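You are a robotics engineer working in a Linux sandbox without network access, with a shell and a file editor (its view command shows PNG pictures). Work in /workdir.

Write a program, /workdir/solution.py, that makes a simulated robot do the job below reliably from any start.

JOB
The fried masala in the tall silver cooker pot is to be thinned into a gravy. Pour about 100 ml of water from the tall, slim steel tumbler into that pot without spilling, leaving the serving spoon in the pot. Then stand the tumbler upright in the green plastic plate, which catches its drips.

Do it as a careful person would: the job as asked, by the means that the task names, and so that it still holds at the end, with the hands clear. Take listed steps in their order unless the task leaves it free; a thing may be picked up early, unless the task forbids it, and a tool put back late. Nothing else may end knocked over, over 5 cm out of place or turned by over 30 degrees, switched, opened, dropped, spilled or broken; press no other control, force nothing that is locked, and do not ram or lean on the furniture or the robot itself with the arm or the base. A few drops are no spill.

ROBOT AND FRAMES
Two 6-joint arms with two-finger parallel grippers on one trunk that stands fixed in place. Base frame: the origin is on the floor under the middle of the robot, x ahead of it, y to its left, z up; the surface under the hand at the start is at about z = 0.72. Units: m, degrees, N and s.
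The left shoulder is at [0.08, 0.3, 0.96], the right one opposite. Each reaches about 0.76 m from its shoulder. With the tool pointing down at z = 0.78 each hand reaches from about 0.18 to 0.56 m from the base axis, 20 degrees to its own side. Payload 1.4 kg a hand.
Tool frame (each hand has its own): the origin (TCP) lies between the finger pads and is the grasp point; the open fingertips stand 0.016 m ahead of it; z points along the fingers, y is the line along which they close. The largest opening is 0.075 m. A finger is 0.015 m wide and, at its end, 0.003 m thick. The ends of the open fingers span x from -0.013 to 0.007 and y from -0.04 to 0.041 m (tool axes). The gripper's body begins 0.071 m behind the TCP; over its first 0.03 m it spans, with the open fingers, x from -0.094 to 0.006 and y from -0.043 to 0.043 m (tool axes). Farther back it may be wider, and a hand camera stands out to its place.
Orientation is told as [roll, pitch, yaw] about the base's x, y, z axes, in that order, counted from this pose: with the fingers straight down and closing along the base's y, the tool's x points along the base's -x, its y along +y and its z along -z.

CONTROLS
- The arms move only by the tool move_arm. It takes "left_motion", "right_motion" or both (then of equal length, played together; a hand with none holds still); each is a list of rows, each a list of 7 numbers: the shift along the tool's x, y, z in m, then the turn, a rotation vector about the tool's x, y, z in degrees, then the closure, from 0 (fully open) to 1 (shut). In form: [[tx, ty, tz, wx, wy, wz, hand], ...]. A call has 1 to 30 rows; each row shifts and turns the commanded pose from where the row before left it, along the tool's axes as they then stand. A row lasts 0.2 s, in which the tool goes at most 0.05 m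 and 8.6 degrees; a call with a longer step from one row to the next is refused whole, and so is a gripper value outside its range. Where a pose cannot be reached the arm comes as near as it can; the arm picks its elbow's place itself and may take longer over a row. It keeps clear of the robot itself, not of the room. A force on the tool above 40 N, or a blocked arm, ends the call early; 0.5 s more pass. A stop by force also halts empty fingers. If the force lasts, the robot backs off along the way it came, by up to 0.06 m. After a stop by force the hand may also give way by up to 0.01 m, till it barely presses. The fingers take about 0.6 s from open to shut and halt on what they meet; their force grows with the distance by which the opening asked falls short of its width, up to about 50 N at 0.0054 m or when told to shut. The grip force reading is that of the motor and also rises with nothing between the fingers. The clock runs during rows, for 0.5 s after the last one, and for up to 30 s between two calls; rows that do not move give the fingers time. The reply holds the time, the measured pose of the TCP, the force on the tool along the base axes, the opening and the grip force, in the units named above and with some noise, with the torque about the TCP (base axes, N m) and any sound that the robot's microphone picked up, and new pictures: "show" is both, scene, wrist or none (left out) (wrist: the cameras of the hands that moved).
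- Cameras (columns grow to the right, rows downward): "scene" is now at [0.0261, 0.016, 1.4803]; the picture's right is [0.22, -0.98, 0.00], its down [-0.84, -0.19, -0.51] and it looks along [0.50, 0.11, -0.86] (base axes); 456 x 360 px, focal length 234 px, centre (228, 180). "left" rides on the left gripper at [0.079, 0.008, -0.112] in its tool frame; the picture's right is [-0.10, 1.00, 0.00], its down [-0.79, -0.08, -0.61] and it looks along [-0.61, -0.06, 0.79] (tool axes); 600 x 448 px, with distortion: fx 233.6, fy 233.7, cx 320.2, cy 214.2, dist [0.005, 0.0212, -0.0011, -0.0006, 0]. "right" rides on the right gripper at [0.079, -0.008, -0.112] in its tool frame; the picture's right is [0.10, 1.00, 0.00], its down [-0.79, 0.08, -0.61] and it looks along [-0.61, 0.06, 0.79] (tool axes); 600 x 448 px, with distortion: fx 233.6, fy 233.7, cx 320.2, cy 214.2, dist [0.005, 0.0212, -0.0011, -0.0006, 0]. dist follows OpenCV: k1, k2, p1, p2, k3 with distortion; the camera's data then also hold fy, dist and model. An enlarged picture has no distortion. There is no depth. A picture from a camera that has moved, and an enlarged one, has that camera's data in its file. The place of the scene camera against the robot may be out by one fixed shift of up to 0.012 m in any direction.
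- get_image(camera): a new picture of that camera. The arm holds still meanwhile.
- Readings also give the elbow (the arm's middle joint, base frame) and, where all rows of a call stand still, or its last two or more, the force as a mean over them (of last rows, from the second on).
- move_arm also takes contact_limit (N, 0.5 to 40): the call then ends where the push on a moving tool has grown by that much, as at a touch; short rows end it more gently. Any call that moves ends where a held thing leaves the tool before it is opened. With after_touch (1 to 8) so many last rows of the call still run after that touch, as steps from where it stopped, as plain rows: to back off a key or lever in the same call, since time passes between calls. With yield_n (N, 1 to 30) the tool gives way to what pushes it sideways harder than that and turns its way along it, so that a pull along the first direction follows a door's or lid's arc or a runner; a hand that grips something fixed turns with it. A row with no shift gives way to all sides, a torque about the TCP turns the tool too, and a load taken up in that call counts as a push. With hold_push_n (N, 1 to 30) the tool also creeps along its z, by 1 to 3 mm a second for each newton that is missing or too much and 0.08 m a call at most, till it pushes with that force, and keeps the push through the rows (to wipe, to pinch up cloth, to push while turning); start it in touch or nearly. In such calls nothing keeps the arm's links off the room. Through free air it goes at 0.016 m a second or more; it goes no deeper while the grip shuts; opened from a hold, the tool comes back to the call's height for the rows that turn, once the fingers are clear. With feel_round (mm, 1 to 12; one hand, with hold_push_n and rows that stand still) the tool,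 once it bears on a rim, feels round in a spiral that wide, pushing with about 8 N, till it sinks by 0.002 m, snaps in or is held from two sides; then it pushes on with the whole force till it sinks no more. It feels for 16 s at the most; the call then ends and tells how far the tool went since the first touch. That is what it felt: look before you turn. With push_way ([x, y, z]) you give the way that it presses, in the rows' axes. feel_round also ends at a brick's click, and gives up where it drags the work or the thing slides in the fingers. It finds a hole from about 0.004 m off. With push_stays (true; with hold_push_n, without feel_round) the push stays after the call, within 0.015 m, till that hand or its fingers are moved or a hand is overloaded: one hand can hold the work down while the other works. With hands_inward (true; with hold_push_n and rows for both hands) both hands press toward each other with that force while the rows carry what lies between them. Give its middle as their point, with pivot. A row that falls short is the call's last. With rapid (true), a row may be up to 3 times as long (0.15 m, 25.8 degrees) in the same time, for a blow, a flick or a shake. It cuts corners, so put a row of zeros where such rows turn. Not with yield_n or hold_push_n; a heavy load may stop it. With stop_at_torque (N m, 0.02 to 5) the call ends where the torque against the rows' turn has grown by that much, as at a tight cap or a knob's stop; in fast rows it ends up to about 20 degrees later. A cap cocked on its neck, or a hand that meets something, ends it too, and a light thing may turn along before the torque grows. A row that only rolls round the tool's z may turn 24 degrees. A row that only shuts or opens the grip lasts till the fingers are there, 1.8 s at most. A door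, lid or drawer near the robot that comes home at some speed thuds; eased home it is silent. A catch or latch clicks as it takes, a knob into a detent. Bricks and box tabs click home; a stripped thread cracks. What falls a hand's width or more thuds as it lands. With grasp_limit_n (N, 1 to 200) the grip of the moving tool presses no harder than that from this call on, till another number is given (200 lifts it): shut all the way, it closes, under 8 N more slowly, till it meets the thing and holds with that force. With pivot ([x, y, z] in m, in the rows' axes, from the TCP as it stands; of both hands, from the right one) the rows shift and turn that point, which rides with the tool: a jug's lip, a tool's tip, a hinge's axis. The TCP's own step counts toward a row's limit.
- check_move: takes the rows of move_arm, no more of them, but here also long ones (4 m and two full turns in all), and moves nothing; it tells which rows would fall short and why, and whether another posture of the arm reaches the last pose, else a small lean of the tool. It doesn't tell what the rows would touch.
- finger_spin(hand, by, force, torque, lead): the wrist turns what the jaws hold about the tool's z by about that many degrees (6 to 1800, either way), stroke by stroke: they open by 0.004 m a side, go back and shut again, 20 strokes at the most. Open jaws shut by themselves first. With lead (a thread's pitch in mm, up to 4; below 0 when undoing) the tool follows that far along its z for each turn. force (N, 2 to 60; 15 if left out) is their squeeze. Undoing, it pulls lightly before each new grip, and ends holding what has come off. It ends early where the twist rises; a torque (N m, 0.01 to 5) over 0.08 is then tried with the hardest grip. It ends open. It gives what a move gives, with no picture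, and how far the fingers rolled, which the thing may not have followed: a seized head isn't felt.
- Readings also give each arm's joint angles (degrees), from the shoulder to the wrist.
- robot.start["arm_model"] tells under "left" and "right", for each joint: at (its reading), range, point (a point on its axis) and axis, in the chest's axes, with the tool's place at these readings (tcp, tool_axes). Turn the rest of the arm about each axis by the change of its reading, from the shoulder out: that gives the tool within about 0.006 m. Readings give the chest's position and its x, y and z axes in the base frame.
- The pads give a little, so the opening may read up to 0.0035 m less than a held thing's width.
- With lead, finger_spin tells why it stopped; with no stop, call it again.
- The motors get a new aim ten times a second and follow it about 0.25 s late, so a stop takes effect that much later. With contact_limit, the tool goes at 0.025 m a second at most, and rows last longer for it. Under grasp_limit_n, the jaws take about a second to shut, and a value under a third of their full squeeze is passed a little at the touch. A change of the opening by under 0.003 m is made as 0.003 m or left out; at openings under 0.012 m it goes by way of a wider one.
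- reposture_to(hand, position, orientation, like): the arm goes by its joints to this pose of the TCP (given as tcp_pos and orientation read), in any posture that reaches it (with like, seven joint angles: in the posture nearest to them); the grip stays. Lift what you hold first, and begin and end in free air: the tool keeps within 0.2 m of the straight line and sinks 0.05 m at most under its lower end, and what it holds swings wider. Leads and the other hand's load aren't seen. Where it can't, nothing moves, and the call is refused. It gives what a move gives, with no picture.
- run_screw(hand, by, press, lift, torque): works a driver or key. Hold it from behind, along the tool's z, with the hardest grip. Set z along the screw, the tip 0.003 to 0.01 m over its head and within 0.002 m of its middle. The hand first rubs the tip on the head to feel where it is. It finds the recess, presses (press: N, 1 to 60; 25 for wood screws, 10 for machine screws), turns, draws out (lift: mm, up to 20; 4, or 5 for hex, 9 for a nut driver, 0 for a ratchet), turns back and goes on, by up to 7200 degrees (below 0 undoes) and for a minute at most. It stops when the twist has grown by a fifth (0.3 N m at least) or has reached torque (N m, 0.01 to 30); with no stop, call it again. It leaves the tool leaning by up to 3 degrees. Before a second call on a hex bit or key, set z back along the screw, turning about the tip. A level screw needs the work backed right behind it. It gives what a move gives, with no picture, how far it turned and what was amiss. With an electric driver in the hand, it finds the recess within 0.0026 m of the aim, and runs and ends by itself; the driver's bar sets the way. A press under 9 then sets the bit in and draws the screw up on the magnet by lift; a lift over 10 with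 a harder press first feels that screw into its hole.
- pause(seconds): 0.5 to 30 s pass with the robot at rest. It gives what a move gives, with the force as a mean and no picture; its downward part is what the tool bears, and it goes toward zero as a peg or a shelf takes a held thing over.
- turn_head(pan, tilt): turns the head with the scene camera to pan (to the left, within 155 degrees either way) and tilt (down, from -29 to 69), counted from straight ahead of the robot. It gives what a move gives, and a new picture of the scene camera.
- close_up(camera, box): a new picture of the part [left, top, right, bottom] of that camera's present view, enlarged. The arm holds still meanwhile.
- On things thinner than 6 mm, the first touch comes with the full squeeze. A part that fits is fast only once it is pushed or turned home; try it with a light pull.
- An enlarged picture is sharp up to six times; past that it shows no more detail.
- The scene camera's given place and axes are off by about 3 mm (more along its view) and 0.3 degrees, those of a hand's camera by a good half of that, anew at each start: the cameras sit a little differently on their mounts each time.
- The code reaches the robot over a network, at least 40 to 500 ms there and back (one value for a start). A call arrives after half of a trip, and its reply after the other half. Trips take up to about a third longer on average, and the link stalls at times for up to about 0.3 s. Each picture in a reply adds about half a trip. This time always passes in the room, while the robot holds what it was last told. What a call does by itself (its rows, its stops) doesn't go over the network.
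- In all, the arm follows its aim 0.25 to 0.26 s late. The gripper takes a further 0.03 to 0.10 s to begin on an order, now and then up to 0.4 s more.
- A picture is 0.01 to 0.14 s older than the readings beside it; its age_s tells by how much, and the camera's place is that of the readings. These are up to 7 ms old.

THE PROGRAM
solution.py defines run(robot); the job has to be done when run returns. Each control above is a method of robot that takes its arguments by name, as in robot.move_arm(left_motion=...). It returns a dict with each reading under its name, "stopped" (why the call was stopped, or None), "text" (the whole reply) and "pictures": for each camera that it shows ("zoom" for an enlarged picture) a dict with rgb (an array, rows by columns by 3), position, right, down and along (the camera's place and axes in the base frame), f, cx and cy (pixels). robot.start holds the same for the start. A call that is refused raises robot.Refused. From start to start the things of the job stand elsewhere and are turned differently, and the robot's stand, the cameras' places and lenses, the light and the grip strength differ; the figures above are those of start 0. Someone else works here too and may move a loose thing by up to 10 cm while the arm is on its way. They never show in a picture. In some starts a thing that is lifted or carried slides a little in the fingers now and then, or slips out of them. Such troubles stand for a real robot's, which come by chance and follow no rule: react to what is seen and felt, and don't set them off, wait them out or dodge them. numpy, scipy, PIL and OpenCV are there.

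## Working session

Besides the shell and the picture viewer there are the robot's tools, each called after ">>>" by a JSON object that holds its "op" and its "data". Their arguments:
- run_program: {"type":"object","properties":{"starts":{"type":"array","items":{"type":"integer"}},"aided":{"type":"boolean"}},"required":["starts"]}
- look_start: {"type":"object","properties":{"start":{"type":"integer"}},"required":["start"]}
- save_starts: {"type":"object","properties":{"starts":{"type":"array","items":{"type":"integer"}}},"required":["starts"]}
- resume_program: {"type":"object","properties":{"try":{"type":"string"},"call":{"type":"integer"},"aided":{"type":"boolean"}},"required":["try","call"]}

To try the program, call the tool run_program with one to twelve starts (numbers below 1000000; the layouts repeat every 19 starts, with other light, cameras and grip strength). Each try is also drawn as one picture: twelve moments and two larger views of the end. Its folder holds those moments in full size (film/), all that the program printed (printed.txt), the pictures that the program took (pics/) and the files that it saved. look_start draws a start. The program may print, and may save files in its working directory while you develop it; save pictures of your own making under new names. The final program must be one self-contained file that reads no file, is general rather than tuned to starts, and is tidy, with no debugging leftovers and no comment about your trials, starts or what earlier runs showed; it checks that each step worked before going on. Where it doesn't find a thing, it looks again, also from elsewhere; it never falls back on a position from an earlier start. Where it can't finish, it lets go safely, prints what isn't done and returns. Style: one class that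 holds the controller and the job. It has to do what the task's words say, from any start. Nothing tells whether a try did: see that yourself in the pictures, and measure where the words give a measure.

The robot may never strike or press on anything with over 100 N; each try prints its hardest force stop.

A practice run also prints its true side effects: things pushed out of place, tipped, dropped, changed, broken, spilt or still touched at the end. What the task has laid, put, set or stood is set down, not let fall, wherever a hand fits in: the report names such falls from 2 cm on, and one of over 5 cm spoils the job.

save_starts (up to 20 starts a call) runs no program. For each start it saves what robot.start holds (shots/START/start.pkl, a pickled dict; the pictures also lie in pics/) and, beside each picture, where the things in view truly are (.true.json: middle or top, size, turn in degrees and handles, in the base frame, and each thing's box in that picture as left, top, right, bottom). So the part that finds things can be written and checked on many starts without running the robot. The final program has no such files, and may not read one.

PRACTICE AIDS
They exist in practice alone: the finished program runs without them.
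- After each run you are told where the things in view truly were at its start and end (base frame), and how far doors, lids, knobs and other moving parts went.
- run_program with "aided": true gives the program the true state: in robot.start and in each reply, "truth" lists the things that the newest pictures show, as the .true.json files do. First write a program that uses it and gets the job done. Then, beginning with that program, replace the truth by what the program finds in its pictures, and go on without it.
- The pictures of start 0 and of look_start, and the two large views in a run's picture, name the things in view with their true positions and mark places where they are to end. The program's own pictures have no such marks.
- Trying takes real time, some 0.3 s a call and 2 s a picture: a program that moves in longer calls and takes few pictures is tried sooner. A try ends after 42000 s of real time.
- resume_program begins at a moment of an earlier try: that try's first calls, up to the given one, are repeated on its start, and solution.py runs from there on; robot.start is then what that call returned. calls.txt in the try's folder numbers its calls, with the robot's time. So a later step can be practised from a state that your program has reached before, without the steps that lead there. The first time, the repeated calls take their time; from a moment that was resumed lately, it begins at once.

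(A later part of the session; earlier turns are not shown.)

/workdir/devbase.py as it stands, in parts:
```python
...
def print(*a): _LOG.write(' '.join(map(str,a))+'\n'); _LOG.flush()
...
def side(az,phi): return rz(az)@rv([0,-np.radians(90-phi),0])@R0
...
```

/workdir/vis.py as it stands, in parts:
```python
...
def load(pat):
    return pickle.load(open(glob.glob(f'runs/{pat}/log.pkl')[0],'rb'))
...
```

```bash
cd /workdir; mkdir -p src; cat > src/00_head.py <<'E'
"""Pour about 100 ml from the steel tumbler into the cooker pot, then stand it in the plate.

The head camera finds pot, tumbler and plate. The right hand takes the tumbler from the side,
guided by its own camera, and pours in stages. Between the stages the left hand's camera looks
into the tumbler and measures the water that is left. Units: m, ml, N and degrees.
"""
import cv2
import numpy as np
from scipy import ndimage, optimize
from scipy.spatial.transform import Rotation

UP = np.array([0.0, 0.0, 1.0])


class GravyJob:
    WANTED_ML = 100.0

    # The things: heights above the floor and sizes.
    TABLE_Z = 0.72
    POT_RIM_Z, POT_RIM_R, POT_OUTER_R = 0.855, 0.1035, 0.113
    PLATE_RIM_Z, PLATE_FLOOR_Z, PLATE_R = 0.739, 0.724, 0.08
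    HEIGHT, RIM_R = 0.128, 0.033
    OUTSIDE = ([0.0, 0.004, 0.012, 0.124, 0.128], [0.033, 0.0315, 0.0303, 0.028, 0.0265])
    INSIDE = ([0.0, 0.004, 0.012, 0.126], [0.0325, 0.0308, 0.0295, 0.0273])

    # The grip: its depth under the rim, and the fingers' slope under the level.
    GRIP_DEPTH, GRIP_SLOPE = 0.064, 25.0
    GAUGE_TILT, MAX_TILT = 45.0, 86.0

    # The arms: joint stiffness (N m per degree), friction (as a lag in degrees), working ranges.
    JOINTS = [0, 1, 3, 4, 5, 6]
    STIFFNESS = np.radians([80.0, 80.0, 80.0, 10.0, 10.0, 10.0])
    FRICTION = np.array([0.15, 0.6, 0.3, 0.25, 0.2, 0.1])
    EASY_RANGE = np.array([[-120, 120], [-60, 100], [34, 168], [-81, 81], [12, 168], [-110, 110]])
    TOOL_DOWN = np.diag([-1.0, 1.0, -1.0])
    CAMERA_IN_TOOL = np.array([0.079, 0.0, -0.112])

    def __init__(self, robot):
        self.robot = robot
        self.state = robot.start
        self.chest = np.array(robot.start["chest position"])
        self.model = robot.start["arm_model"]
        hands = ("left", "right")
        self.aim = {h: self.joints(h) for h in hands}
        self.sent = {h: self.forward(h, self.aim[h])[:2] for h in hands}
        self.heading = {h: np.zeros(6) for h in hands}
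        self.trim = {h: np.zeros(6) for h in hands}
        self.closure = {h: 0.0 for h in hands}
        self.load = {h: 0.0 for h in hands}
        self.view = None
        self.pot = self.plate = None
        self.held = None
        self.poured = 0.0

E
cat > src/10_motion.py <<'E'
    # ------------------------------------------------------------------ geometry

    @staticmethod
    def turn(axis, degrees):
        return cv2.Rodrigues(np.asarray(axis, float) * np.radians(degrees))[0]

    @staticmethod
    def unit(v):
        return v / np.linalg.norm(v, axis=-1, keepdims=True)

    @staticmethod
    def level(azimuth):
        return np.array([np.cos(np.radians(azimuth)), np.sin(np.radians(azimuth)), 0.0])

    @staticmethod
    def angle(a, b):
        return np.degrees(np.arctan2(np.linalg.norm(np.cross(a, b)), np.dot(a, b)))

    def sideways(self, azimuth, slope):
        """Tool axes with the fingers along an azimuth, sloping down and closing on the level."""
        return self.turn(UP, azimuth) @ self.turn([0, 1, 0], slope - 90) @ self.TOOL_DOWN

    def bearing(self, point):
        """Azimuth of a point as seen from the right arm's base."""
        dx, dy = (np.asarray(point)[:2] - self.chest[:2] - self.model["right"]["point"][0][:2])
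        return np.degrees(np.arctan2(dy, dx))

    # ---------------------------------------------------------------- kinematics

    def joints(self, hand):
        return np.array(self.state[hand + "_joint angles"], float)[self.JOINTS]

    def pose(self, hand):
        angles = Rotation.from_euler("xyz", self.state[hand + "_orientation"], degrees=True)
        return np.array(self.state[hand + "_tcp_pos"]), angles.as_matrix() @ self.TOOL_DOWN

    def forward(self, hand, q):
        """TCP, tool axes and Jacobian at these joint angles."""
        arm = self.model[hand]
        rot, shift, points, axes = np.eye(3), self.chest.copy(), [], []
        for j, value in zip(self.JOINTS, q):
            point, axis = np.array(arm["point"][j]), self.unit(np.array(arm["axis"][j]))
            points.append(rot @ point + shift)
            axes.append(rot @ axis)
            rot = rot @ self.turn(axis, value - arm["at"][j])
            shift = points[-1] - rot @ point
        tcp = rot @ arm["tcp"] + shift
        u, _, v = np.linalg.svd(rot @ np.transpose(arm["tool_axes"]))
        axes = np.array(axes)
        return tcp, u @ v, np.vstack([np.cross(axes, tcp - np.array(points)).T, axes.T])

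    def inverse(self, hand, pos, axes, seed=None, slack=0.0):
        """Joint angles for a pose inside the working ranges (widened by slack), or None."""
        low, high = self.EASY_RANGE[:, 0] - slack, self.EASY_RANGE[:, 1] + slack
        q = np.clip(self.aim[hand] if seed is None else seed, low, high)
        weight = np.array([1, 1, 1, 0.2, 0.2, 0.2])
        for _ in range(25):
            tcp, now, jacobian = self.forward(hand, q)
            miss = weight * np.r_[pos - tcp, Rotation.from_matrix(axes @ now.T).as_rotvec()]
            if np.linalg.norm(miss) < 1e-4:
                return q
            jacobian = jacobian * weight[:, None]
            step = np.linalg.solve(jacobian.T @ jacobian + 1e-5 * np.eye(6), jacobian.T @ miss)
            q = np.clip(q + np.degrees(step * min(1.0, 0.4 / np.abs(step).max())), low, high)
        return None

    def reachable(self, hand, poses):
        q = None
        for pos, axes in poses:
            q = self.inverse(hand, pos, axes, q)
            if q is None:
                return False
        return True

    # -------------------------------------------------------------------- motion

    def call(self, name, **arguments):
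        reply = getattr(self.robot, name)(**arguments)
        if "right_tcp_pos" in reply:
            self.state = reply
        return reply

    def command(self, hand, q):
        """The pose to ask for so that the soft joints come to rest at q."""
        sag = self.load[hand] * self.forward(hand, q)[2][2] / self.STIFFNESS
        lead = sag + self.FRICTION * self.heading[hand] + self.trim[hand]
        return self.forward(hand, q + lead)[:2]

    def rows(self, hand, path):
        rows = []
        for q in path:
            self.heading[hand] = np.clip(self.heading[hand] + (q - self.aim[hand]) / 0.2, -1, 1)
            self.aim[hand] = q
            (old, old_axes), (new, new_axes) = self.sent[hand], self.command(hand, q)
            spin = Rotation.from_matrix(old_axes.T @ new_axes).as_rotvec(degrees=True)
            parts = 1 + int(max(np.linalg.norm(new - old) / 0.048, np.linalg.norm(spin) / 8.3))
            for k in range(parts):
                frame = old_axes @ self.turn(spin, k / parts)
                step = np.r_[frame.T @ (new - old), spin] / parts
                rows.append([*map(float, step), self.closure[hand]])
            self.sent[hand] = new, new_axes
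        return rows

    def play(self, paths, **options):
        """Run joint paths; False if the robot ended the motion early."""
        rows = {hand: self.rows(hand, path) for hand, path in paths.items()}
        count = max(map(len, rows.values()))
        for hand, some in rows.items():
            some += [[0.0] * 6 + [self.closure[hand]]] * (count - len(some))
        for first in range(0, count, 30):
            motions = {hand + "_motion": some[first:first + 30] for hand, some in rows.items()}
            reply = self.call("move_arm", **motions, **options)
            if reply["stopped"] or "out of reach" in reply["text"]:
                for hand in paths:
                    self.aim[hand], self.trim[hand] = self.joints(hand), np.zeros(6)
                    self.heading[hand] = np.zeros(6)
                    self.sent[hand] = self.command(hand, self.aim[hand])
                return False
        return True

    def paced(self, hand, keys, speed, spin):
        """Resample a joint path into rows of 0.2 s that start and end gently."""
        keys = np.array([self.aim[hand], *keys])
        poses = [self.forward(hand, q) for q in keys]
        spans = [max(np.linalg.norm(b[0] - a[0]) / speed,
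                     np.degrees(Rotation.from_matrix(b[1] @ a[1].T).magnitude()) / spin, 1e-6)
                 for a, b in zip(poses, poses[1:])]
        clock = np.r_[0, np.cumsum(spans)]
        count = max(2, int(np.ceil(clock[-1] / 0.2 * 1.4)))
        pace = np.minimum(1, np.minimum(np.arange(count) + 0.5, count - 0.5 - np.arange(count))
                          / (0.28 * count))
        times = clock[-1] * np.cumsum(pace) / pace.sum()
        return list(np.transpose([np.interp(times, clock, column) for column in keys.T]))

    def glide(self, hand, poses, speed=0.12, spin=25.0, **options):
        """Move the TCP on straight lines through these poses."""
        q, keys = self.aim[hand], []
        pos, axes = self.forward(hand, q)[:2]
        for goal, goal_axes in poses:
            swing = Rotation.from_matrix(goal_axes @ axes.T).as_rotvec(degrees=True)
            count = 1 + int(max(np.linalg.norm(goal - pos) / 0.02, np.linalg.norm(swing) / 6))
            for t in np.arange(1, count + 1) / count:
                found = self.inverse(hand, pos + t * (goal - pos), self.turn(swing, t) @ axes, q, 6)
                if found is not None:
                    q = found
                    keys.append(q)
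            if found is None:
                raise RuntimeError(f"a pose is out of the {hand} arm's reach")
            pos, axes = goal, goal_axes
        path = self.paced(hand, keys, speed, spin)
        if not self.play({hand: path}, **options):
            raise RuntimeError(f"the {hand} arm was stopped on its way")

    def swing(self, goals, speed=0.16, spin=30.0):
        """Move empty hands joint by joint to these joint angles."""
        paths = {hand: self.paced(hand, np.linspace(self.aim[hand], q, 12)[1:], speed, spin)
                 for hand, q in goals.items()}
        if not self.play(paths):
            raise RuntimeError("an arm was stopped on its way")

    def settle(self, hand, tolerance=0.002, rounds=2):
        """Trim the command until the readings agree with the aim."""
        for _ in range(rounds):
            miss = self.aim[hand] - self.joints(hand)
            offset = self.forward(hand, self.aim[hand])[2] @ np.radians(miss)
            if np.linalg.norm(offset * [1, 1, 1, 0.2, 0.2, 0.2]) < tolerance:
                break
            off = np.abs(miss) > 0.12
            self.trim[hand] += np.where(off, np.clip(miss, -2, 2), 0)
            self.heading[hand] = np.where(off, np.sign(miss), self.heading[hand])
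            self.play({hand: [self.aim[hand]] * 2})

    def set_load(self, weight):
        """Let the right arm's command take up or give off a weight without moving."""
        path = []
        for self.load["right"] in np.linspace(self.load["right"], weight, 4)[1:]:
            path += self.rows("right", [self.aim["right"]])
        self.call("move_arm", right_motion=path)

    def set_fingers(self, hand, closure, **options):
        self.closure[hand] = closure
        self.play({hand: [self.aim[hand]] * 4}, **options)

E
cat > src/30_plan.py <<'E'
    # ------------------------------------------------------------------ planning

    def hand_points(self):
        """Corners of the open gripper, its wrist and its camera, in tool axes."""
        boxes = [((-0.013, 0.007), 0.042, (0.016, 0.0)), ((-0.035, 0.008), 0.05, (-0.03, -0.03)),
                 ((-0.07, 0.01), 0.06, (-0.06, -0.071)), ((-0.094, 0.006), 0.05, (-0.071, -0.1)),
                 ((-0.09, 0.0), 0.04, (-0.15, -0.22)), ((0.065, 0.095), 0.016, (-0.1, -0.13))]
        return np.array([(x, s * y, z) for xs, y, zs in boxes for x in xs for s in (-1, 0, 1)
                         for z in zs])

    def tumbler_points(self):
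        """Points on the tumbler's wall, from the middle of its mouth, with z along its axis."""
        return np.array([self.RIM_R * self.level(a) - depth * UP for a in range(0, 360, 30)
                         for depth in np.linspace(0, self.HEIGHT, 9)])

    def clearance(self, pos, axes, plate=None):
        """Least distance from the hand to the pot and, if given, to the plate."""
        points = pos + self.hand_points() @ axes.T
        things = [(self.pot, self.POT_OUTER_R, self.POT_RIM_Z)]
        if plate is not None:
            things.append((plate, self.PLATE_R, self.PLATE_RIM_Z))
        return min(np.maximum(np.linalg.norm(points[:, :2] - middle, axis=1) - radius,
                              points[:, 2] - top).min() for middle, radius, top in things)

    def side_azimuth(self, grip, plate=None):
        """The azimuth from which the hand best comes to, or leaves, a standing tumbler."""
        best = None
        for swing in (0, -12, 12, -25, 25, -40, 40, -55, 55):
            azimuth = self.bearing(grip) + swing
            axes, ahead = self.sideways(azimuth, self.GRIP_SLOPE), self.level(azimuth)
            poses = [(grip - back * ahead + rise * UP, axes)
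                     for back, rise in ((0.07, 0.12), (0.07, 0.01), (0, 0), (0, 0.05))]
            worth = min(0.03, *(self.clearance(*pose, plate) for pose in poses)) - abs(swing) * 1e-4
            if (best is None or worth > best[0]) and self.reachable("right", poses):
                best = worth, azimuth
        if best is None:
            raise RuntimeError("the right arm cannot reach that place from the side")
        return best[1]

    def holding(self, frame, mouth):
        """The TCP's pose that gives the held tumbler these axes and this middle of its mouth."""
        mouth_in_tool, frame_in_tool = self.held
        axes = frame @ frame_in_tool.T
        return mouth - axes @ mouth_in_tool, axes

    def tilted(self, plan, tilt):
        """The TCP's pose with the tumbler tilted, its lip over the pot and all clear of the rim."""
        spout = self.turn(UP, plan["azimuth"]) @ self.turn([1, 0, 0], -tilt)
        frame = spout @ self.turn(UP, plan["twist"])
        drawn_back = plan["back"] * np.interp(tilt, [self.GAUGE_TILT, 58], [1, 0])
        lip = np.r_[self.pot + plan["offset"] + drawn_back, 0.0]
        mouth = lip - self.RIM_R * spout[:, 1]
        pos, axes = self.holding(frame, mouth)
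        points = np.vstack([mouth + self.tumbler_points() @ frame.T,
                            pos + self.hand_points() @ axes.T])
        beyond = np.linalg.norm(points[:, :2] - self.pot, axis=1) - self.POT_OUTER_R - 0.012
        rise = self.POT_RIM_Z + 0.022 - (points[:, 2] + 1.5 * np.maximum(beyond, 0)).min()
        return pos + rise * UP, axes

    def plan_pour(self):
        """Put the lip as near the pot's middle as the arm's reach allows."""
        bearing = self.bearing(self.pot)
        out, across = self.level(bearing)[:2], self.level(bearing + 90)[:2]
        tilts = (self.MAX_TILT, 75, 66, 58, 52, self.GAUGE_TILT)
        for near, twist in ((0.02, 15), (0.03, 15), (0.04, 12), (0.05, 10), (0.06, 6), (0.066, 0)):
            for back in (0.0, 0.02, 0.04):
                for swing in (12, 20, 4, 28):
                    plan = {"azimuth": bearing + swing, "twist": twist, "back": -back * out,
                            "offset": -near * out - 0.012 * across}
                    if self.reachable("right", (self.tilted(plan, t) for t in tilts)):
                        return plan
        raise RuntimeError("the pot is out of the right arm's reach")

    def watch_joints(self, mouth, axis, ahead):
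        """Left arm angles with its camera on the tumbler's axis and its fingers off to the side."""
        for distance in (0.22, 0.25, 0.19):
            for droop in (20, 30, 10):
                sight = self.unit(np.array([-0.2, np.tan(np.radians(droop)), 1.0]))
                for sign in (1, -1):
                    axes = Rotation.align_vectors([-axis, -ahead], [sight * [1, sign, 1], [1, 0, 0]],
                                                  weights=[np.inf, 1])[0].as_matrix()
                    if axes[2, 2] < -axis[2]:
                        continue
                    pos = mouth + distance * axis - axes @ (self.CAMERA_IN_TOOL + [0, 0.008, 0])
                    q = self.inverse("left", pos, axes)
                    if q is not None:
                        return q
        raise RuntimeError("the left camera cannot be brought in front of the tumbler")

E
cat > t5.py <<'E'
import pickle,time,types
exec(''.join(open(f'src/{n}.py').read() for n in['00_head','10_motion','30_plan']))
np.set_printoptions(precision=3,suppress=True,linewidth=190)
rb=types.SimpleNamespace(start=pickle.load(open('shots/0/start.pkl','rb')))
J=GravyJob(rb); R=J.sideways(0,25); J.held=(R.T@UP*0.064,R.T)
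for pot in [(0.63,0.25),(0.64,0.26),(0.66,0.27),(0.63,0.2),(0.58,0.25),(0.58,0.2),(0.53,0.25),(0.53,0.2),(0.58,0.15),(0.48,0.15)]:
    J.pot=np.array(pot); t0=time.time()
    try: pl=J.plan_pour()
    except RuntimeError as e: print(pot,e); continue
    print(pot,round(pl['azimuth']-J.bearing(J.pot)),pl['twist'],np.linalg.norm(pl['offset']).round(3),np.linalg.norm(pl['back']).round(3),round(time.time()-t0,1))
    o=[]
    for t in (45,66,78):
        p,A=J.tilted(pl,t); m=p+A@J.held[0]; u=A@J.held[1][:,2]
        o+=[t,(m[2]-0.033*np.sin(np.radians(t))).round(3),J.inverse('right',p,A).round()]
        if t==45: w=J.watch_joints(m,u,J.level(pl['azimuth']))
    print('   ',*o,'L',w.round(),J.forward('left',w)[0])
E
python3 t5.py
```

```text
(0.63, 0.25) 12 0 0.067 0.02 0.5
    45 0.968 [ 41.  63.  49.  -4.  93. -47.] 66 0.923 [ 43.  73.  44. -16. 100. -66.] 78 0.906 [ 44.  75.  47. -26. 102. -78.] L [-10.  30.  69.  28.  42.  68.] [0.594 0.241 1.097]
(0.64, 0.26) the pot is out of the right arm's reach
(0.66, 0.27) the pot is out of the right arm's reach
(0.63, 0.2) 4 10 0.051 0.0 0.4
    45 0.967 [ 38.  65.  39.  10.  95. -48.] 66 0.922 [ 41.  66.  50.  -7. 105. -66.] 78 0.903 [ 42.  67.  54. -16. 110. -78.] L [-8. 44. 52. 23. 32. 73.] [0.634 0.211 1.116]
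(0.58, 0.25) 4 12 0.042 0.02 0.4
    45 0.967 [ 43.  61.  46.   9.  93. -49.] 66 0.922 [ 46.  69.  41.   0. 104. -67.] 78 0.903 [ 48.  70.  46. -10. 109. -78.] L [-13.  30.  68.  37.  36.  59.] [0.571 0.255 1.097]
(0.58, 0.2) 4 15 0.023 0.0 0.0
    45 0.967 [ 40.  65.  37.  16.  91. -50.] 66 0.923 [ 43.  64.  50.  -1. 103. -68.] 78 0.903 [ 45.  65.  54. -10. 109. -79.] L [-10.  40.  53.  42.  36.  60.] [0.6   0.233 1.096]
(0.53, 0.25) 4 15 0.023 0.0 0.0
    45 0.967 [ 46.  66.  35.  17.  91. -50.] 66 0.923 [ 49.  65.  49.   0. 103. -68.] 78 0.903 [ 51.  66.  53.  -9. 109. -79.] L [-17.  25.  76.  36.  35.  57.] [0.546 0.285 1.096]
(0.53, 0.2) 12 15 0.023 0.0 0.0
    45 0.967 [ 41.  53.  58.   6.  82. -55.] 66 0.927 [ 44.  53.  69. -10.  94. -72.] 78 0.903 [ 46.  55.  74. -20.  99. -82.] L [-10.  15.  91.  20.  44.  70.] [0.54  0.237 1.096]
(0.58, 0.15) 12 15 0.023 0.0 0.0
    45 0.967 [ 35.  54.  58.   6.  82. -55.] 66 0.927 [ 38.  54.  69. -10.  94. -72.] 78 0.903 [ 40.  56.  73. -20.  99. -82.] L [-4. 30. 70. 26. 44. 71.] [0.594 0.186 1.096]
(0.48, 0.15) 12 15 0.023 0.0 0.0
    45 0.967 [ 41.  36.  89.  -7.  81. -55.] 66 0.927 [ 44.  38.  97. -22.  93. -72.] 78 0.903 [ 46.  42. 100. -33.  99. -82.] L [ -4.   3. 107.  14.  49.  75.] [0.49  0.187 1.096]
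```

```bash
cd /workdir; sed -i 's/GRIP_DEPTH, GRIP_SLOPE = 0.064, 25.0/GRIP_DEPTH, GRIP_SLOPE = 0.056, 21.0/; s/\[34, 168\], \[-81, 81\]/[27, 168], [-82, 82]/' src/00_head.py
sed -i 's/\[self.GAUGE_TILT, 58\]/[self.GAUGE_TILT, 60]/; s/75, 66, 58, 52, self/75, 66, 60, 52, self/; s/for swing in (12, 20, 4, 28)/for swing in (5, 14, 22)/; s/((0.02, 15), (0.03, 15), (0.04, 12), (0.05, 10), (0.06, 6), (0.066, 0))/((0.02, 15), (0.03, 12), (0.04, 10), (0.05, 8), (0.055, 4), (0.062, 0), (0.07, 0))/' src/30_plan.py
sed -i 's/sideways(0,25); J.held=(R.T@UP\*0.064/sideways(0,J.GRIP_SLOPE); J.held=(R.T@UP*J.GRIP_DEPTH/' t5.py
cat >> t5.py <<'E'
J.pot=np.array([0.53,0.2])
for x in (0.33,0.38,0.42,0.47,0.55,0.65,0.72,0.76,0.8):
    o=[]
    for y in (-0.35,-0.25,-0.15,-0.07,0.0,0.05):
        g=np.array([x,y,0.792])
        try: o.append('%4d'%round(J.side_azimuth(g)-J.bearing(g)))
        except RuntimeError: o.append('   X')
    print(x,*o)
E
python3 t5.py | cut -c1-175
```

```text
(0.63, 0.25) 5 4 0.056 0.02 0.3
    45 0.967 [ 42.  64.  45.  -2.  95. -46.] 66 0.922 [ 44.  74.  37. -10. 103. -66.] 78 0.904 [ 45.  76.  40. -18. 106. -78.] L [-11.  43.  48.  44.  36.  59.] [0.609 0.246 1
(0.64, 0.26) 5 0 0.063 0.02 0.4
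    45 0.966 [ 42.  67.  43.  -5.  98. -45.] 66 0.922 [ 44.  79.  31. -12. 104. -65.] 78 0.905 [ 45.  81.  34. -20. 107. -77.] L [-11.  45.  44.  46.  35.  59.] [0.614 0.251 1
(0.66, 0.27) the pot is out of the right arm's reach
(0.63, 0.2) 5 12 0.032 0.02 0.1
    45 0.967 [ 38.  63.  44.   7.  89. -49.] 66 0.922 [ 40.  71.  38.  -0.  99. -68.] 78 0.902 [ 42.  72.  43.  -9. 104. -79.] L [-7. 52. 31. 50. 37. 61.] [0.628 0.213 1.097]
(0.58, 0.25) 5 12 0.032 0.02 0.1
    45 0.967 [ 43.  62.  45.   6.  89. -49.] 66 0.922 [ 46.  70.  39.  -1.  99. -68.] 78 0.902 [ 47.  71.  44. -10. 104. -79.] L [-14.  32.  66.  37.  36.  59.] [0.577 0.263 1
(0.58, 0.2) 5 15 0.023 0.0 0.0
    45 0.967 [ 40.  61.  45.   9.  86. -51.] 66 0.923 [ 43.  61.  55.  -5.  98. -69.] 78 0.902 [ 44.  63.  59. -13. 103. -79.] L [-10.  38.  56.  40.  37.  61.] [0.599 0.234 1
(0.53, 0.25) 5 15 0.023 0.0 0.0
    45 0.967 [ 45.  62.  43.  10.  86. -51.] 66 0.923 [ 48.  62.  54.  -4.  98. -69.] 78 0.902 [ 50.  63.  58. -13. 103. -79.] L [-17.  24.  78.  34.  35.  58.] [0.545 0.285 1
(0.53, 0.2) 5 15 0.023 0.0 0.0
    45 0.967 [ 42.  50.  66.  -1.  86. -51.] 66 0.923 [ 46.  52.  73. -13.  98. -69.] 78 0.902 [ 47.  54.  76. -22. 103. -79.] L [-11.  22.  81.  29.  38.  63.] [0.547 0.235 1
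(0.58, 0.15) 5 15 0.023 0.0 0.0
    45 0.967 [ 36.  50.  65.  -0.  86. -51.] 66 0.923 [ 40.  52.  73. -13.  98. -69.] 78 0.902 [ 41.  54.  76. -21. 103. -79.] L [-4. 39. 56. 37. 39. 64.] [0.6   0.183 1.096]
(0.48, 0.15) 5 15 0.023 0.0 0.0
    45 0.967 [ 42.  34.  94. -12.  86. -51.] 66 0.923 [ 46.  37.  99. -25.  97. -69.] 78 0.902 [ 48.  41. 102. -34. 103. -79.] L [-5.  9. 99. 20. 43. 69.] [0.497 0.185 1.096]
0.33  -40  -40  -40  -40  -25  -12
0.38  -40  -40  -40  -25  -12    0
0.42  -40  -40  -25  -12    0    0
0.47  -25  -25  -12    0    0   25
0.55    0    0    0    0    0   55
0.65    0    0    0    0    0   25
0.72    0    0    0    0    0    X
0.76    0    0    0    0    X    X
0.8    X    X    X    X    X    X
```

```bash
cd /workdir; ls; cat src/00_head.py src/10_motion.py src/30_plan.py
```

```text
devbase.py
e1.py
e2.py
e3.py
kin.py
mont.py
pics
runs
shots
solution.py
src
start0
t1.py
t2.py
t3.py
t4.py
t5.py
vis.py
"""Pour about 100 ml from the steel tumbler into the cooker pot, then stand it in the plate.

The head camera finds pot, tumbler and plate. The right hand takes the tumbler from the side,
guided by its own camera, and pours in stages. Between the stages the left hand's camera looks
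into the tumbler and measures the water that is left. Units: m, ml, N and degrees.
"""
import cv2
import numpy as np
from scipy import ndimage, optimize
from scipy.spatial.transform import Rotation

UP = np.array([0.0, 0.0, 1.0])


class GravyJob:
    WANTED_ML = 100.0

    # The things: heights above the floor and sizes.
    TABLE_Z = 0.72
    POT_RIM_Z, POT_RIM_R, POT_OUTER_R = 0.855, 0.1035, 0.113
    PLATE_RIM_Z, PLATE_FLOOR_Z, PLATE_R = 0.739, 0.724, 0.08
    HEIGHT, RIM_R = 0.128, 0.033
    OUTSIDE = ([0.0, 0.004, 0.012, 0.124, 0.128], [0.033, 0.0315, 0.0303, 0.028, 0.0265])
    INSIDE = ([0.0, 0.004, 0.012, 0.126], [0.0325, 0.0308, 0.0295, 0.0273])

    # The grip: its depth under the rim, and the fingers' slope under the level.
    GRIP_DEPTH, GRIP_SLOPE = 0.056, 21.0
    GAUGE_TILT, MAX_TILT = 45.0, 86.0

    # The arms: joint stiffness (N m per degree), friction (as a lag in degrees), working ranges.
    JOINTS = [0, 1, 3, 4, 5, 6]
    STIFFNESS = np.radians([80.0, 80.0, 80.0, 10.0, 10.0, 10.0])
    FRICTION = np.array([0.15, 0.6, 0.3, 0.25, 0.2, 0.1])
    EASY_RANGE = np.array([[-120, 120], [-60, 100], [27, 168], [-82, 82], [12, 168], [-110, 110]])
    TOOL_DOWN = np.diag([-1.0, 1.0, -1.0])
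    CAMERA_IN_TOOL = np.array([0.079, 0.0, -0.112])

    def __init__(self, robot):
        self.robot = robot
        self.state = robot.start
        self.chest = np.array(robot.start["chest position"])
        self.model = robot.start["arm_model"]
        hands = ("left", "right")
        self.aim = {h: self.joints(h) for h in hands}
        self.sent = {h: self.forward(h, self.aim[h])[:2] for h in hands}
        self.heading = {h: np.zeros(6) for h in hands}
        self.trim = {h: np.zeros(6) for h in hands}
        self.closure = {h: 0.0 for h in hands}
        self.load = {h: 0.0 for h in hands}
        self.view = None
        self.pot = self.plate = None
        self.held = None
        self.poured = 0.0

    # ------------------------------------------------------------------ geometry

    @staticmethod
    def turn(axis, degrees):
        return cv2.Rodrigues(np.asarray(axis, float) * np.radians(degrees))[0]

    @staticmethod
    def unit(v):
        return v / np.linalg.norm(v, axis=-1, keepdims=True)

    @staticmethod
    def level(azimuth):
        return np.array([np.cos(np.radians(azimuth)), np.sin(np.radians(azimuth)), 0.0])

    @staticmethod
    def angle(a, b):
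        return np.degrees(np.arctan2(np.linalg.norm(np.cross(a, b)), np.dot(a, b)))

    def sideways(self, azimuth, slope):
        """Tool axes with the fingers along an azimuth, sloping down and closing on the level."""
        return self.turn(UP, azimuth) @ self.turn([0, 1, 0], slope - 90) @ self.TOOL_DOWN

    def bearing(self, point):
        """Azimuth of a point as seen from the right arm's base."""
        dx, dy = (np.asarray(point)[:2] - self.chest[:2] - self.model["right"]["point"][0][:2])
        return np.degrees(np.arctan2(dy, dx))

    # ---------------------------------------------------------------- kinematics

    def joints(self, hand):
        return np.array(self.state[hand + "_joint angles"], float)[self.JOINTS]

    def pose(self, hand):
        angles = Rotation.from_euler("xyz", self.state[hand + "_orientation"], degrees=True)
        return np.array(self.state[hand + "_tcp_pos"]), angles.as_matrix() @ self.TOOL_DOWN

    def forward(self, hand, q):
        """TCP, tool axes and Jacobian at these joint angles."""
        arm = self.model[hand]
        rot, shift, points, axes = np.eye(3), self.chest.copy(), [], []
        for j, value in zip(self.JOINTS, q):
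            point, axis = np.array(arm["point"][j]), self.unit(np.array(arm["axis"][j]))
            points.append(rot @ point + shift)
            axes.append(rot @ axis)
            rot = rot @ self.turn(axis, value - arm["at"][j])
            shift = points[-1] - rot @ point
        tcp = rot @ arm["tcp"] + shift
        u, _, v = np.linalg.svd(rot @ np.transpose(arm["tool_axes"]))
        axes = np.array(axes)
        return tcp, u @ v, np.vstack([np.cross(axes, tcp - np.array(points)).T, axes.T])

    def inverse(self, hand, pos, axes, seed=None, slack=0.0):
        """Joint angles for a pose inside the working ranges (widened by slack), or None."""
        low, high = self.EASY_RANGE[:, 0] - slack, self.EASY_RANGE[:, 1] + slack
        q = np.clip(self.aim[hand] if seed is None else seed, low, high)
        weight = np.array([1, 1, 1, 0.2, 0.2, 0.2])
        for _ in range(25):
            tcp, now, jacobian = self.forward(hand, q)
            miss = weight * np.r_[pos - tcp, Rotation.from_matrix(axes @ now.T).as_rotvec()]
            if np.linalg.norm(miss) < 1e-4:
                return q
            jacobian = jacobian * weight[:, None]
            step = np.linalg.solve(jacobian.T @ jacobian + 1e-5 * np.eye(6), jacobian.T @ miss)
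            q = np.clip(q + np.degrees(step * min(1.0, 0.4 / np.abs(step).max())), low, high)
        return None

    def reachable(self, hand, poses):
        q = None
        for pos, axes in poses:
            q = self.inverse(hand, pos, axes, q)
            if q is None:
                return False
        return True

    # -------------------------------------------------------------------- motion

    def call(self, name, **arguments):
        reply = getattr(self.robot, name)(**arguments)
        if "right_tcp_pos" in reply:
            self.state = reply
        return reply

    def command(self, hand, q):
        """The pose to ask for so that the soft joints come to rest at q."""
        sag = self.load[hand] * self.forward(hand, q)[2][2] / self.STIFFNESS
        lead = sag + self.FRICTION * self.heading[hand] + self.trim[hand]
        return self.forward(hand, q + lead)[:2]

    def rows(self, hand, path):
        rows = []
        for q in path:
            self.heading[hand] = np.clip(self.heading[hand] + (q - self.aim[hand]) / 0.2, -1, 1)
            self.aim[hand] = q
            (old, old_axes), (new, new_axes) = self.sent[hand], self.command(hand, q)
            spin = Rotation.from_matrix(old_axes.T @ new_axes).as_rotvec(degrees=True)
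            parts = 1 + int(max(np.linalg.norm(new - old) / 0.048, np.linalg.norm(spin) / 8.3))
            for k in range(parts):
                frame = old_axes @ self.turn(spin, k / parts)
                step = np.r_[frame.T @ (new - old), spin] / parts
                rows.append([*map(float, step), self.closure[hand]])
            self.sent[hand] = new, new_axes
        return rows

    def play(self, paths, **options):
        """Run joint paths; False if the robot ended the motion early."""
        rows = {hand: self.rows(hand, path) for hand, path in paths.items()}
        count = max(map(len, rows.values()))
        for hand, some in rows.items():
            some += [[0.0] * 6 + [self.closure[hand]]] * (count - len(some))
        for first in range(0, count, 30):
            motions = {hand + "_motion": some[first:first + 30] for hand, some in rows.items()}
            reply = self.call("move_arm", **motions, **options)
            if reply["stopped"] or "out of reach" in reply["text"]:
                for hand in paths:
                    self.aim[hand], self.trim[hand] = self.joints(hand), np.zeros(6)
                    self.heading[hand] = np.zeros(6)
                    self.sent[hand] = self.command(hand, self.aim[hand])
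                return False
        return True

    def paced(self, hand, keys, speed, spin):
        """Resample a joint path into rows of 0.2 s that start and end gently."""
        keys = np.array([self.aim[hand], *keys])
        poses = [self.forward(hand, q) for q in keys]
        spans = [max(np.linalg.norm(b[0] - a[0]) / speed,
                     np.degrees(Rotation.from_matrix(b[1] @ a[1].T).magnitude()) / spin, 1e-6)
                 for a, b in zip(poses, poses[1:])]
        clock = np.r_[0, np.cumsum(spans)]
        count = max(2, int(np.ceil(clock[-1] / 0.2 * 1.4)))
        pace = np.minimum(1, np.minimum(np.arange(count) + 0.5, count - 0.5 - np.arange(count))
                          / (0.28 * count))
        times = clock[-1] * np.cumsum(pace) / pace.sum()
        return list(np.transpose([np.interp(times, clock, column) for column in keys.T]))

    def glide(self, hand, poses, speed=0.12, spin=25.0, **options):
        """Move the TCP on straight lines through these poses."""
        q, keys = self.aim[hand], []
        pos, axes = self.forward(hand, q)[:2]
        for goal, goal_axes in poses:
            swing = Rotation.from_matrix(goal_axes @ axes.T).as_rotvec(degrees=True)
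            count = 1 + int(max(np.linalg.norm(goal - pos) / 0.02, np.linalg.norm(swing) / 6))
            for t in np.arange(1, count + 1) / count:
                found = self.inverse(hand, pos + t * (goal - pos), self.turn(swing, t) @ axes, q, 6)
                if found is not None:
                    q = found
                    keys.append(q)
            if found is None:
                raise RuntimeError(f"a pose is out of the {hand} arm's reach")
            pos, axes = goal, goal_axes
        path = self.paced(hand, keys, speed, spin)
        if not self.play({hand: path}, **options):
            raise RuntimeError(f"the {hand} arm was stopped on its way")

    def swing(self, goals, speed=0.16, spin=30.0):
        """Move empty hands joint by joint to these joint angles."""
        paths = {hand: self.paced(hand, np.linspace(self.aim[hand], q, 12)[1:], speed, spin)
                 for hand, q in goals.items()}
        if not self.play(paths):
            raise RuntimeError("an arm was stopped on its way")

    def settle(self, hand, tolerance=0.002, rounds=2):
        """Trim the command until the readings agree with the aim."""
        for _ in range(rounds):
            miss = self.aim[hand] - self.joints(hand)
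            offset = self.forward(hand, self.aim[hand])[2] @ np.radians(miss)
            if np.linalg.norm(offset * [1, 1, 1, 0.2, 0.2, 0.2]) < tolerance:
                break
            off = np.abs(miss) > 0.12
            self.trim[hand] += np.where(off, np.clip(miss, -2, 2), 0)
            self.heading[hand] = np.where(off, np.sign(miss), self.heading[hand])
            self.play({hand: [self.aim[hand]] * 2})

    def set_load(self, weight):
        """Let the right arm's command take up or give off a weight without moving."""
        path = []
        for self.load["right"] in np.linspace(self.load["right"], weight, 4)[1:]:
            path += self.rows("right", [self.aim["right"]])
        self.call("move_arm", right_motion=path)

    def set_fingers(self, hand, closure, **options):
        self.closure[hand] = closure
        self.play({hand: [self.aim[hand]] * 4}, **options)

    # ------------------------------------------------------------------ planning

    def hand_points(self):
        """Corners of the open gripper, its wrist and its camera, in tool axes."""
        boxes = [((-0.013, 0.007), 0.042, (0.016, 0.0)), ((-0.035, 0.008), 0.05, (-0.03, -0.03)),
                 ((-0.07, 0.01), 0.06, (-0.06, -0.071)), ((-0.094, 0.006), 0.05, (-0.071, -0.1)),
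                 ((-0.09, 0.0), 0.04, (-0.15, -0.22)), ((0.065, 0.095), 0.016, (-0.1, -0.13))]
        return np.array([(x, s * y, z) for xs, y, zs in boxes for x in xs for s in (-1, 0, 1)
                         for z in zs])

    def tumbler_points(self):
        """Points on the tumbler's wall, from the middle of its mouth, with z along its axis."""
        return np.array([self.RIM_R * self.level(a) - depth * UP for a in range(0, 360, 30)
                         for depth in np.linspace(0, self.HEIGHT, 9)])

    def clearance(self, pos, axes, plate=None):
        """Least distance from the hand to the pot and, if given, to the plate."""
        points = pos + self.hand_points() @ axes.T
        things = [(self.pot, self.POT_OUTER_R, self.POT_RIM_Z)]
        if plate is not None:
            things.append((plate, self.PLATE_R, self.PLATE_RIM_Z))
        return min(np.maximum(np.linalg.norm(points[:, :2] - middle, axis=1) - radius,
                              points[:, 2] - top).min() for middle, radius, top in things)

    def side_azimuth(self, grip, plate=None):
        """The azimuth from which the hand best comes to, or leaves, a standing tumbler."""
        best = None
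        for swing in (0, -12, 12, -25, 25, -40, 40, -55, 55):
            azimuth = self.bearing(grip) + swing
            axes, ahead = self.sideways(azimuth, self.GRIP_SLOPE), self.level(azimuth)
            poses = [(grip - back * ahead + rise * UP, axes)
                     for back, rise in ((0.07, 0.12), (0.07, 0.01), (0, 0), (0, 0.05))]
            worth = min(0.03, *(self.clearance(*pose, plate) for pose in poses)) - abs(swing) * 1e-4
            if (best is None or worth > best[0]) and self.reachable("right", poses):
                best = worth, azimuth
        if best is None:
            raise RuntimeError("the right arm cannot reach that place from the side")
        return best[1]

    def holding(self, frame, mouth):
        """The TCP's pose that gives the held tumbler these axes and this middle of its mouth."""
        mouth_in_tool, frame_in_tool = self.held
        axes = frame @ frame_in_tool.T
        return mouth - axes @ mouth_in_tool, axes

    def tilted(self, plan, tilt):
        """The TCP's pose with the tumbler tilted, its lip over the pot and all clear of the rim."""
        spout = self.turn(UP, plan["azimuth"]) @ self.turn([1, 0, 0], -tilt)
        frame = spout @ self.turn(UP, plan["twist"])
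        drawn_back = plan["back"] * np.interp(tilt, [self.GAUGE_TILT, 60], [1, 0])
        lip = np.r_[self.pot + plan["offset"] + drawn_back, 0.0]
        mouth = lip - self.RIM_R * spout[:, 1]
        pos, axes = self.holding(frame, mouth)
        points = np.vstack([mouth + self.tumbler_points() @ frame.T,
                            pos + self.hand_points() @ axes.T])
        beyond = np.linalg.norm(points[:, :2] - self.pot, axis=1) - self.POT_OUTER_R - 0.012
        rise = self.POT_RIM_Z + 0.022 - (points[:, 2] + 1.5 * np.maximum(beyond, 0)).min()
        return pos + rise * UP, axes

    def plan_pour(self):
        """Put the lip as near the pot's middle as the arm's reach allows."""
        bearing = self.bearing(self.pot)
        out, across = self.level(bearing)[:2], self.level(bearing + 90)[:2]
        tilts = (self.MAX_TILT, 75, 66, 60, 52, self.GAUGE_TILT)
        for near, twist in ((0.02, 15), (0.03, 12), (0.04, 10), (0.05, 8), (0.055, 4), (0.062, 0), (0.07, 0)):
            for back in (0.0, 0.02, 0.04):
                for swing in (5, 14, 22):
                    plan = {"azimuth": bearing + swing, "twist": twist, "back": -back * out,
                            "offset": -near * out - 0.012 * across}
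                    if self.reachable("right", (self.tilted(plan, t) for t in tilts)):
                        return plan
        raise RuntimeError("the pot is out of the right arm's reach")

    def watch_joints(self, mouth, axis, ahead):
        """Left arm angles with its camera on the tumbler's axis and its fingers off to the side."""
        for distance in (0.22, 0.25, 0.19):
            for droop in (20, 30, 10):
                sight = self.unit(np.array([-0.2, np.tan(np.radians(droop)), 1.0]))
                for sign in (1, -1):
                    axes = Rotation.align_vectors([-axis, -ahead], [sight * [1, sign, 1], [1, 0, 0]],
                                                  weights=[np.inf, 1])[0].as_matrix()
                    if axes[2, 2] < -axis[2]:
                        continue
                    pos = mouth + distance * axis - axes @ (self.CAMERA_IN_TOOL + [0, 0.008, 0])
                    q = self.inverse("left", pos, axes)
                    if q is not None:
                        return q
        raise RuntimeError("the left camera cannot be brought in front of the tumbler")
```

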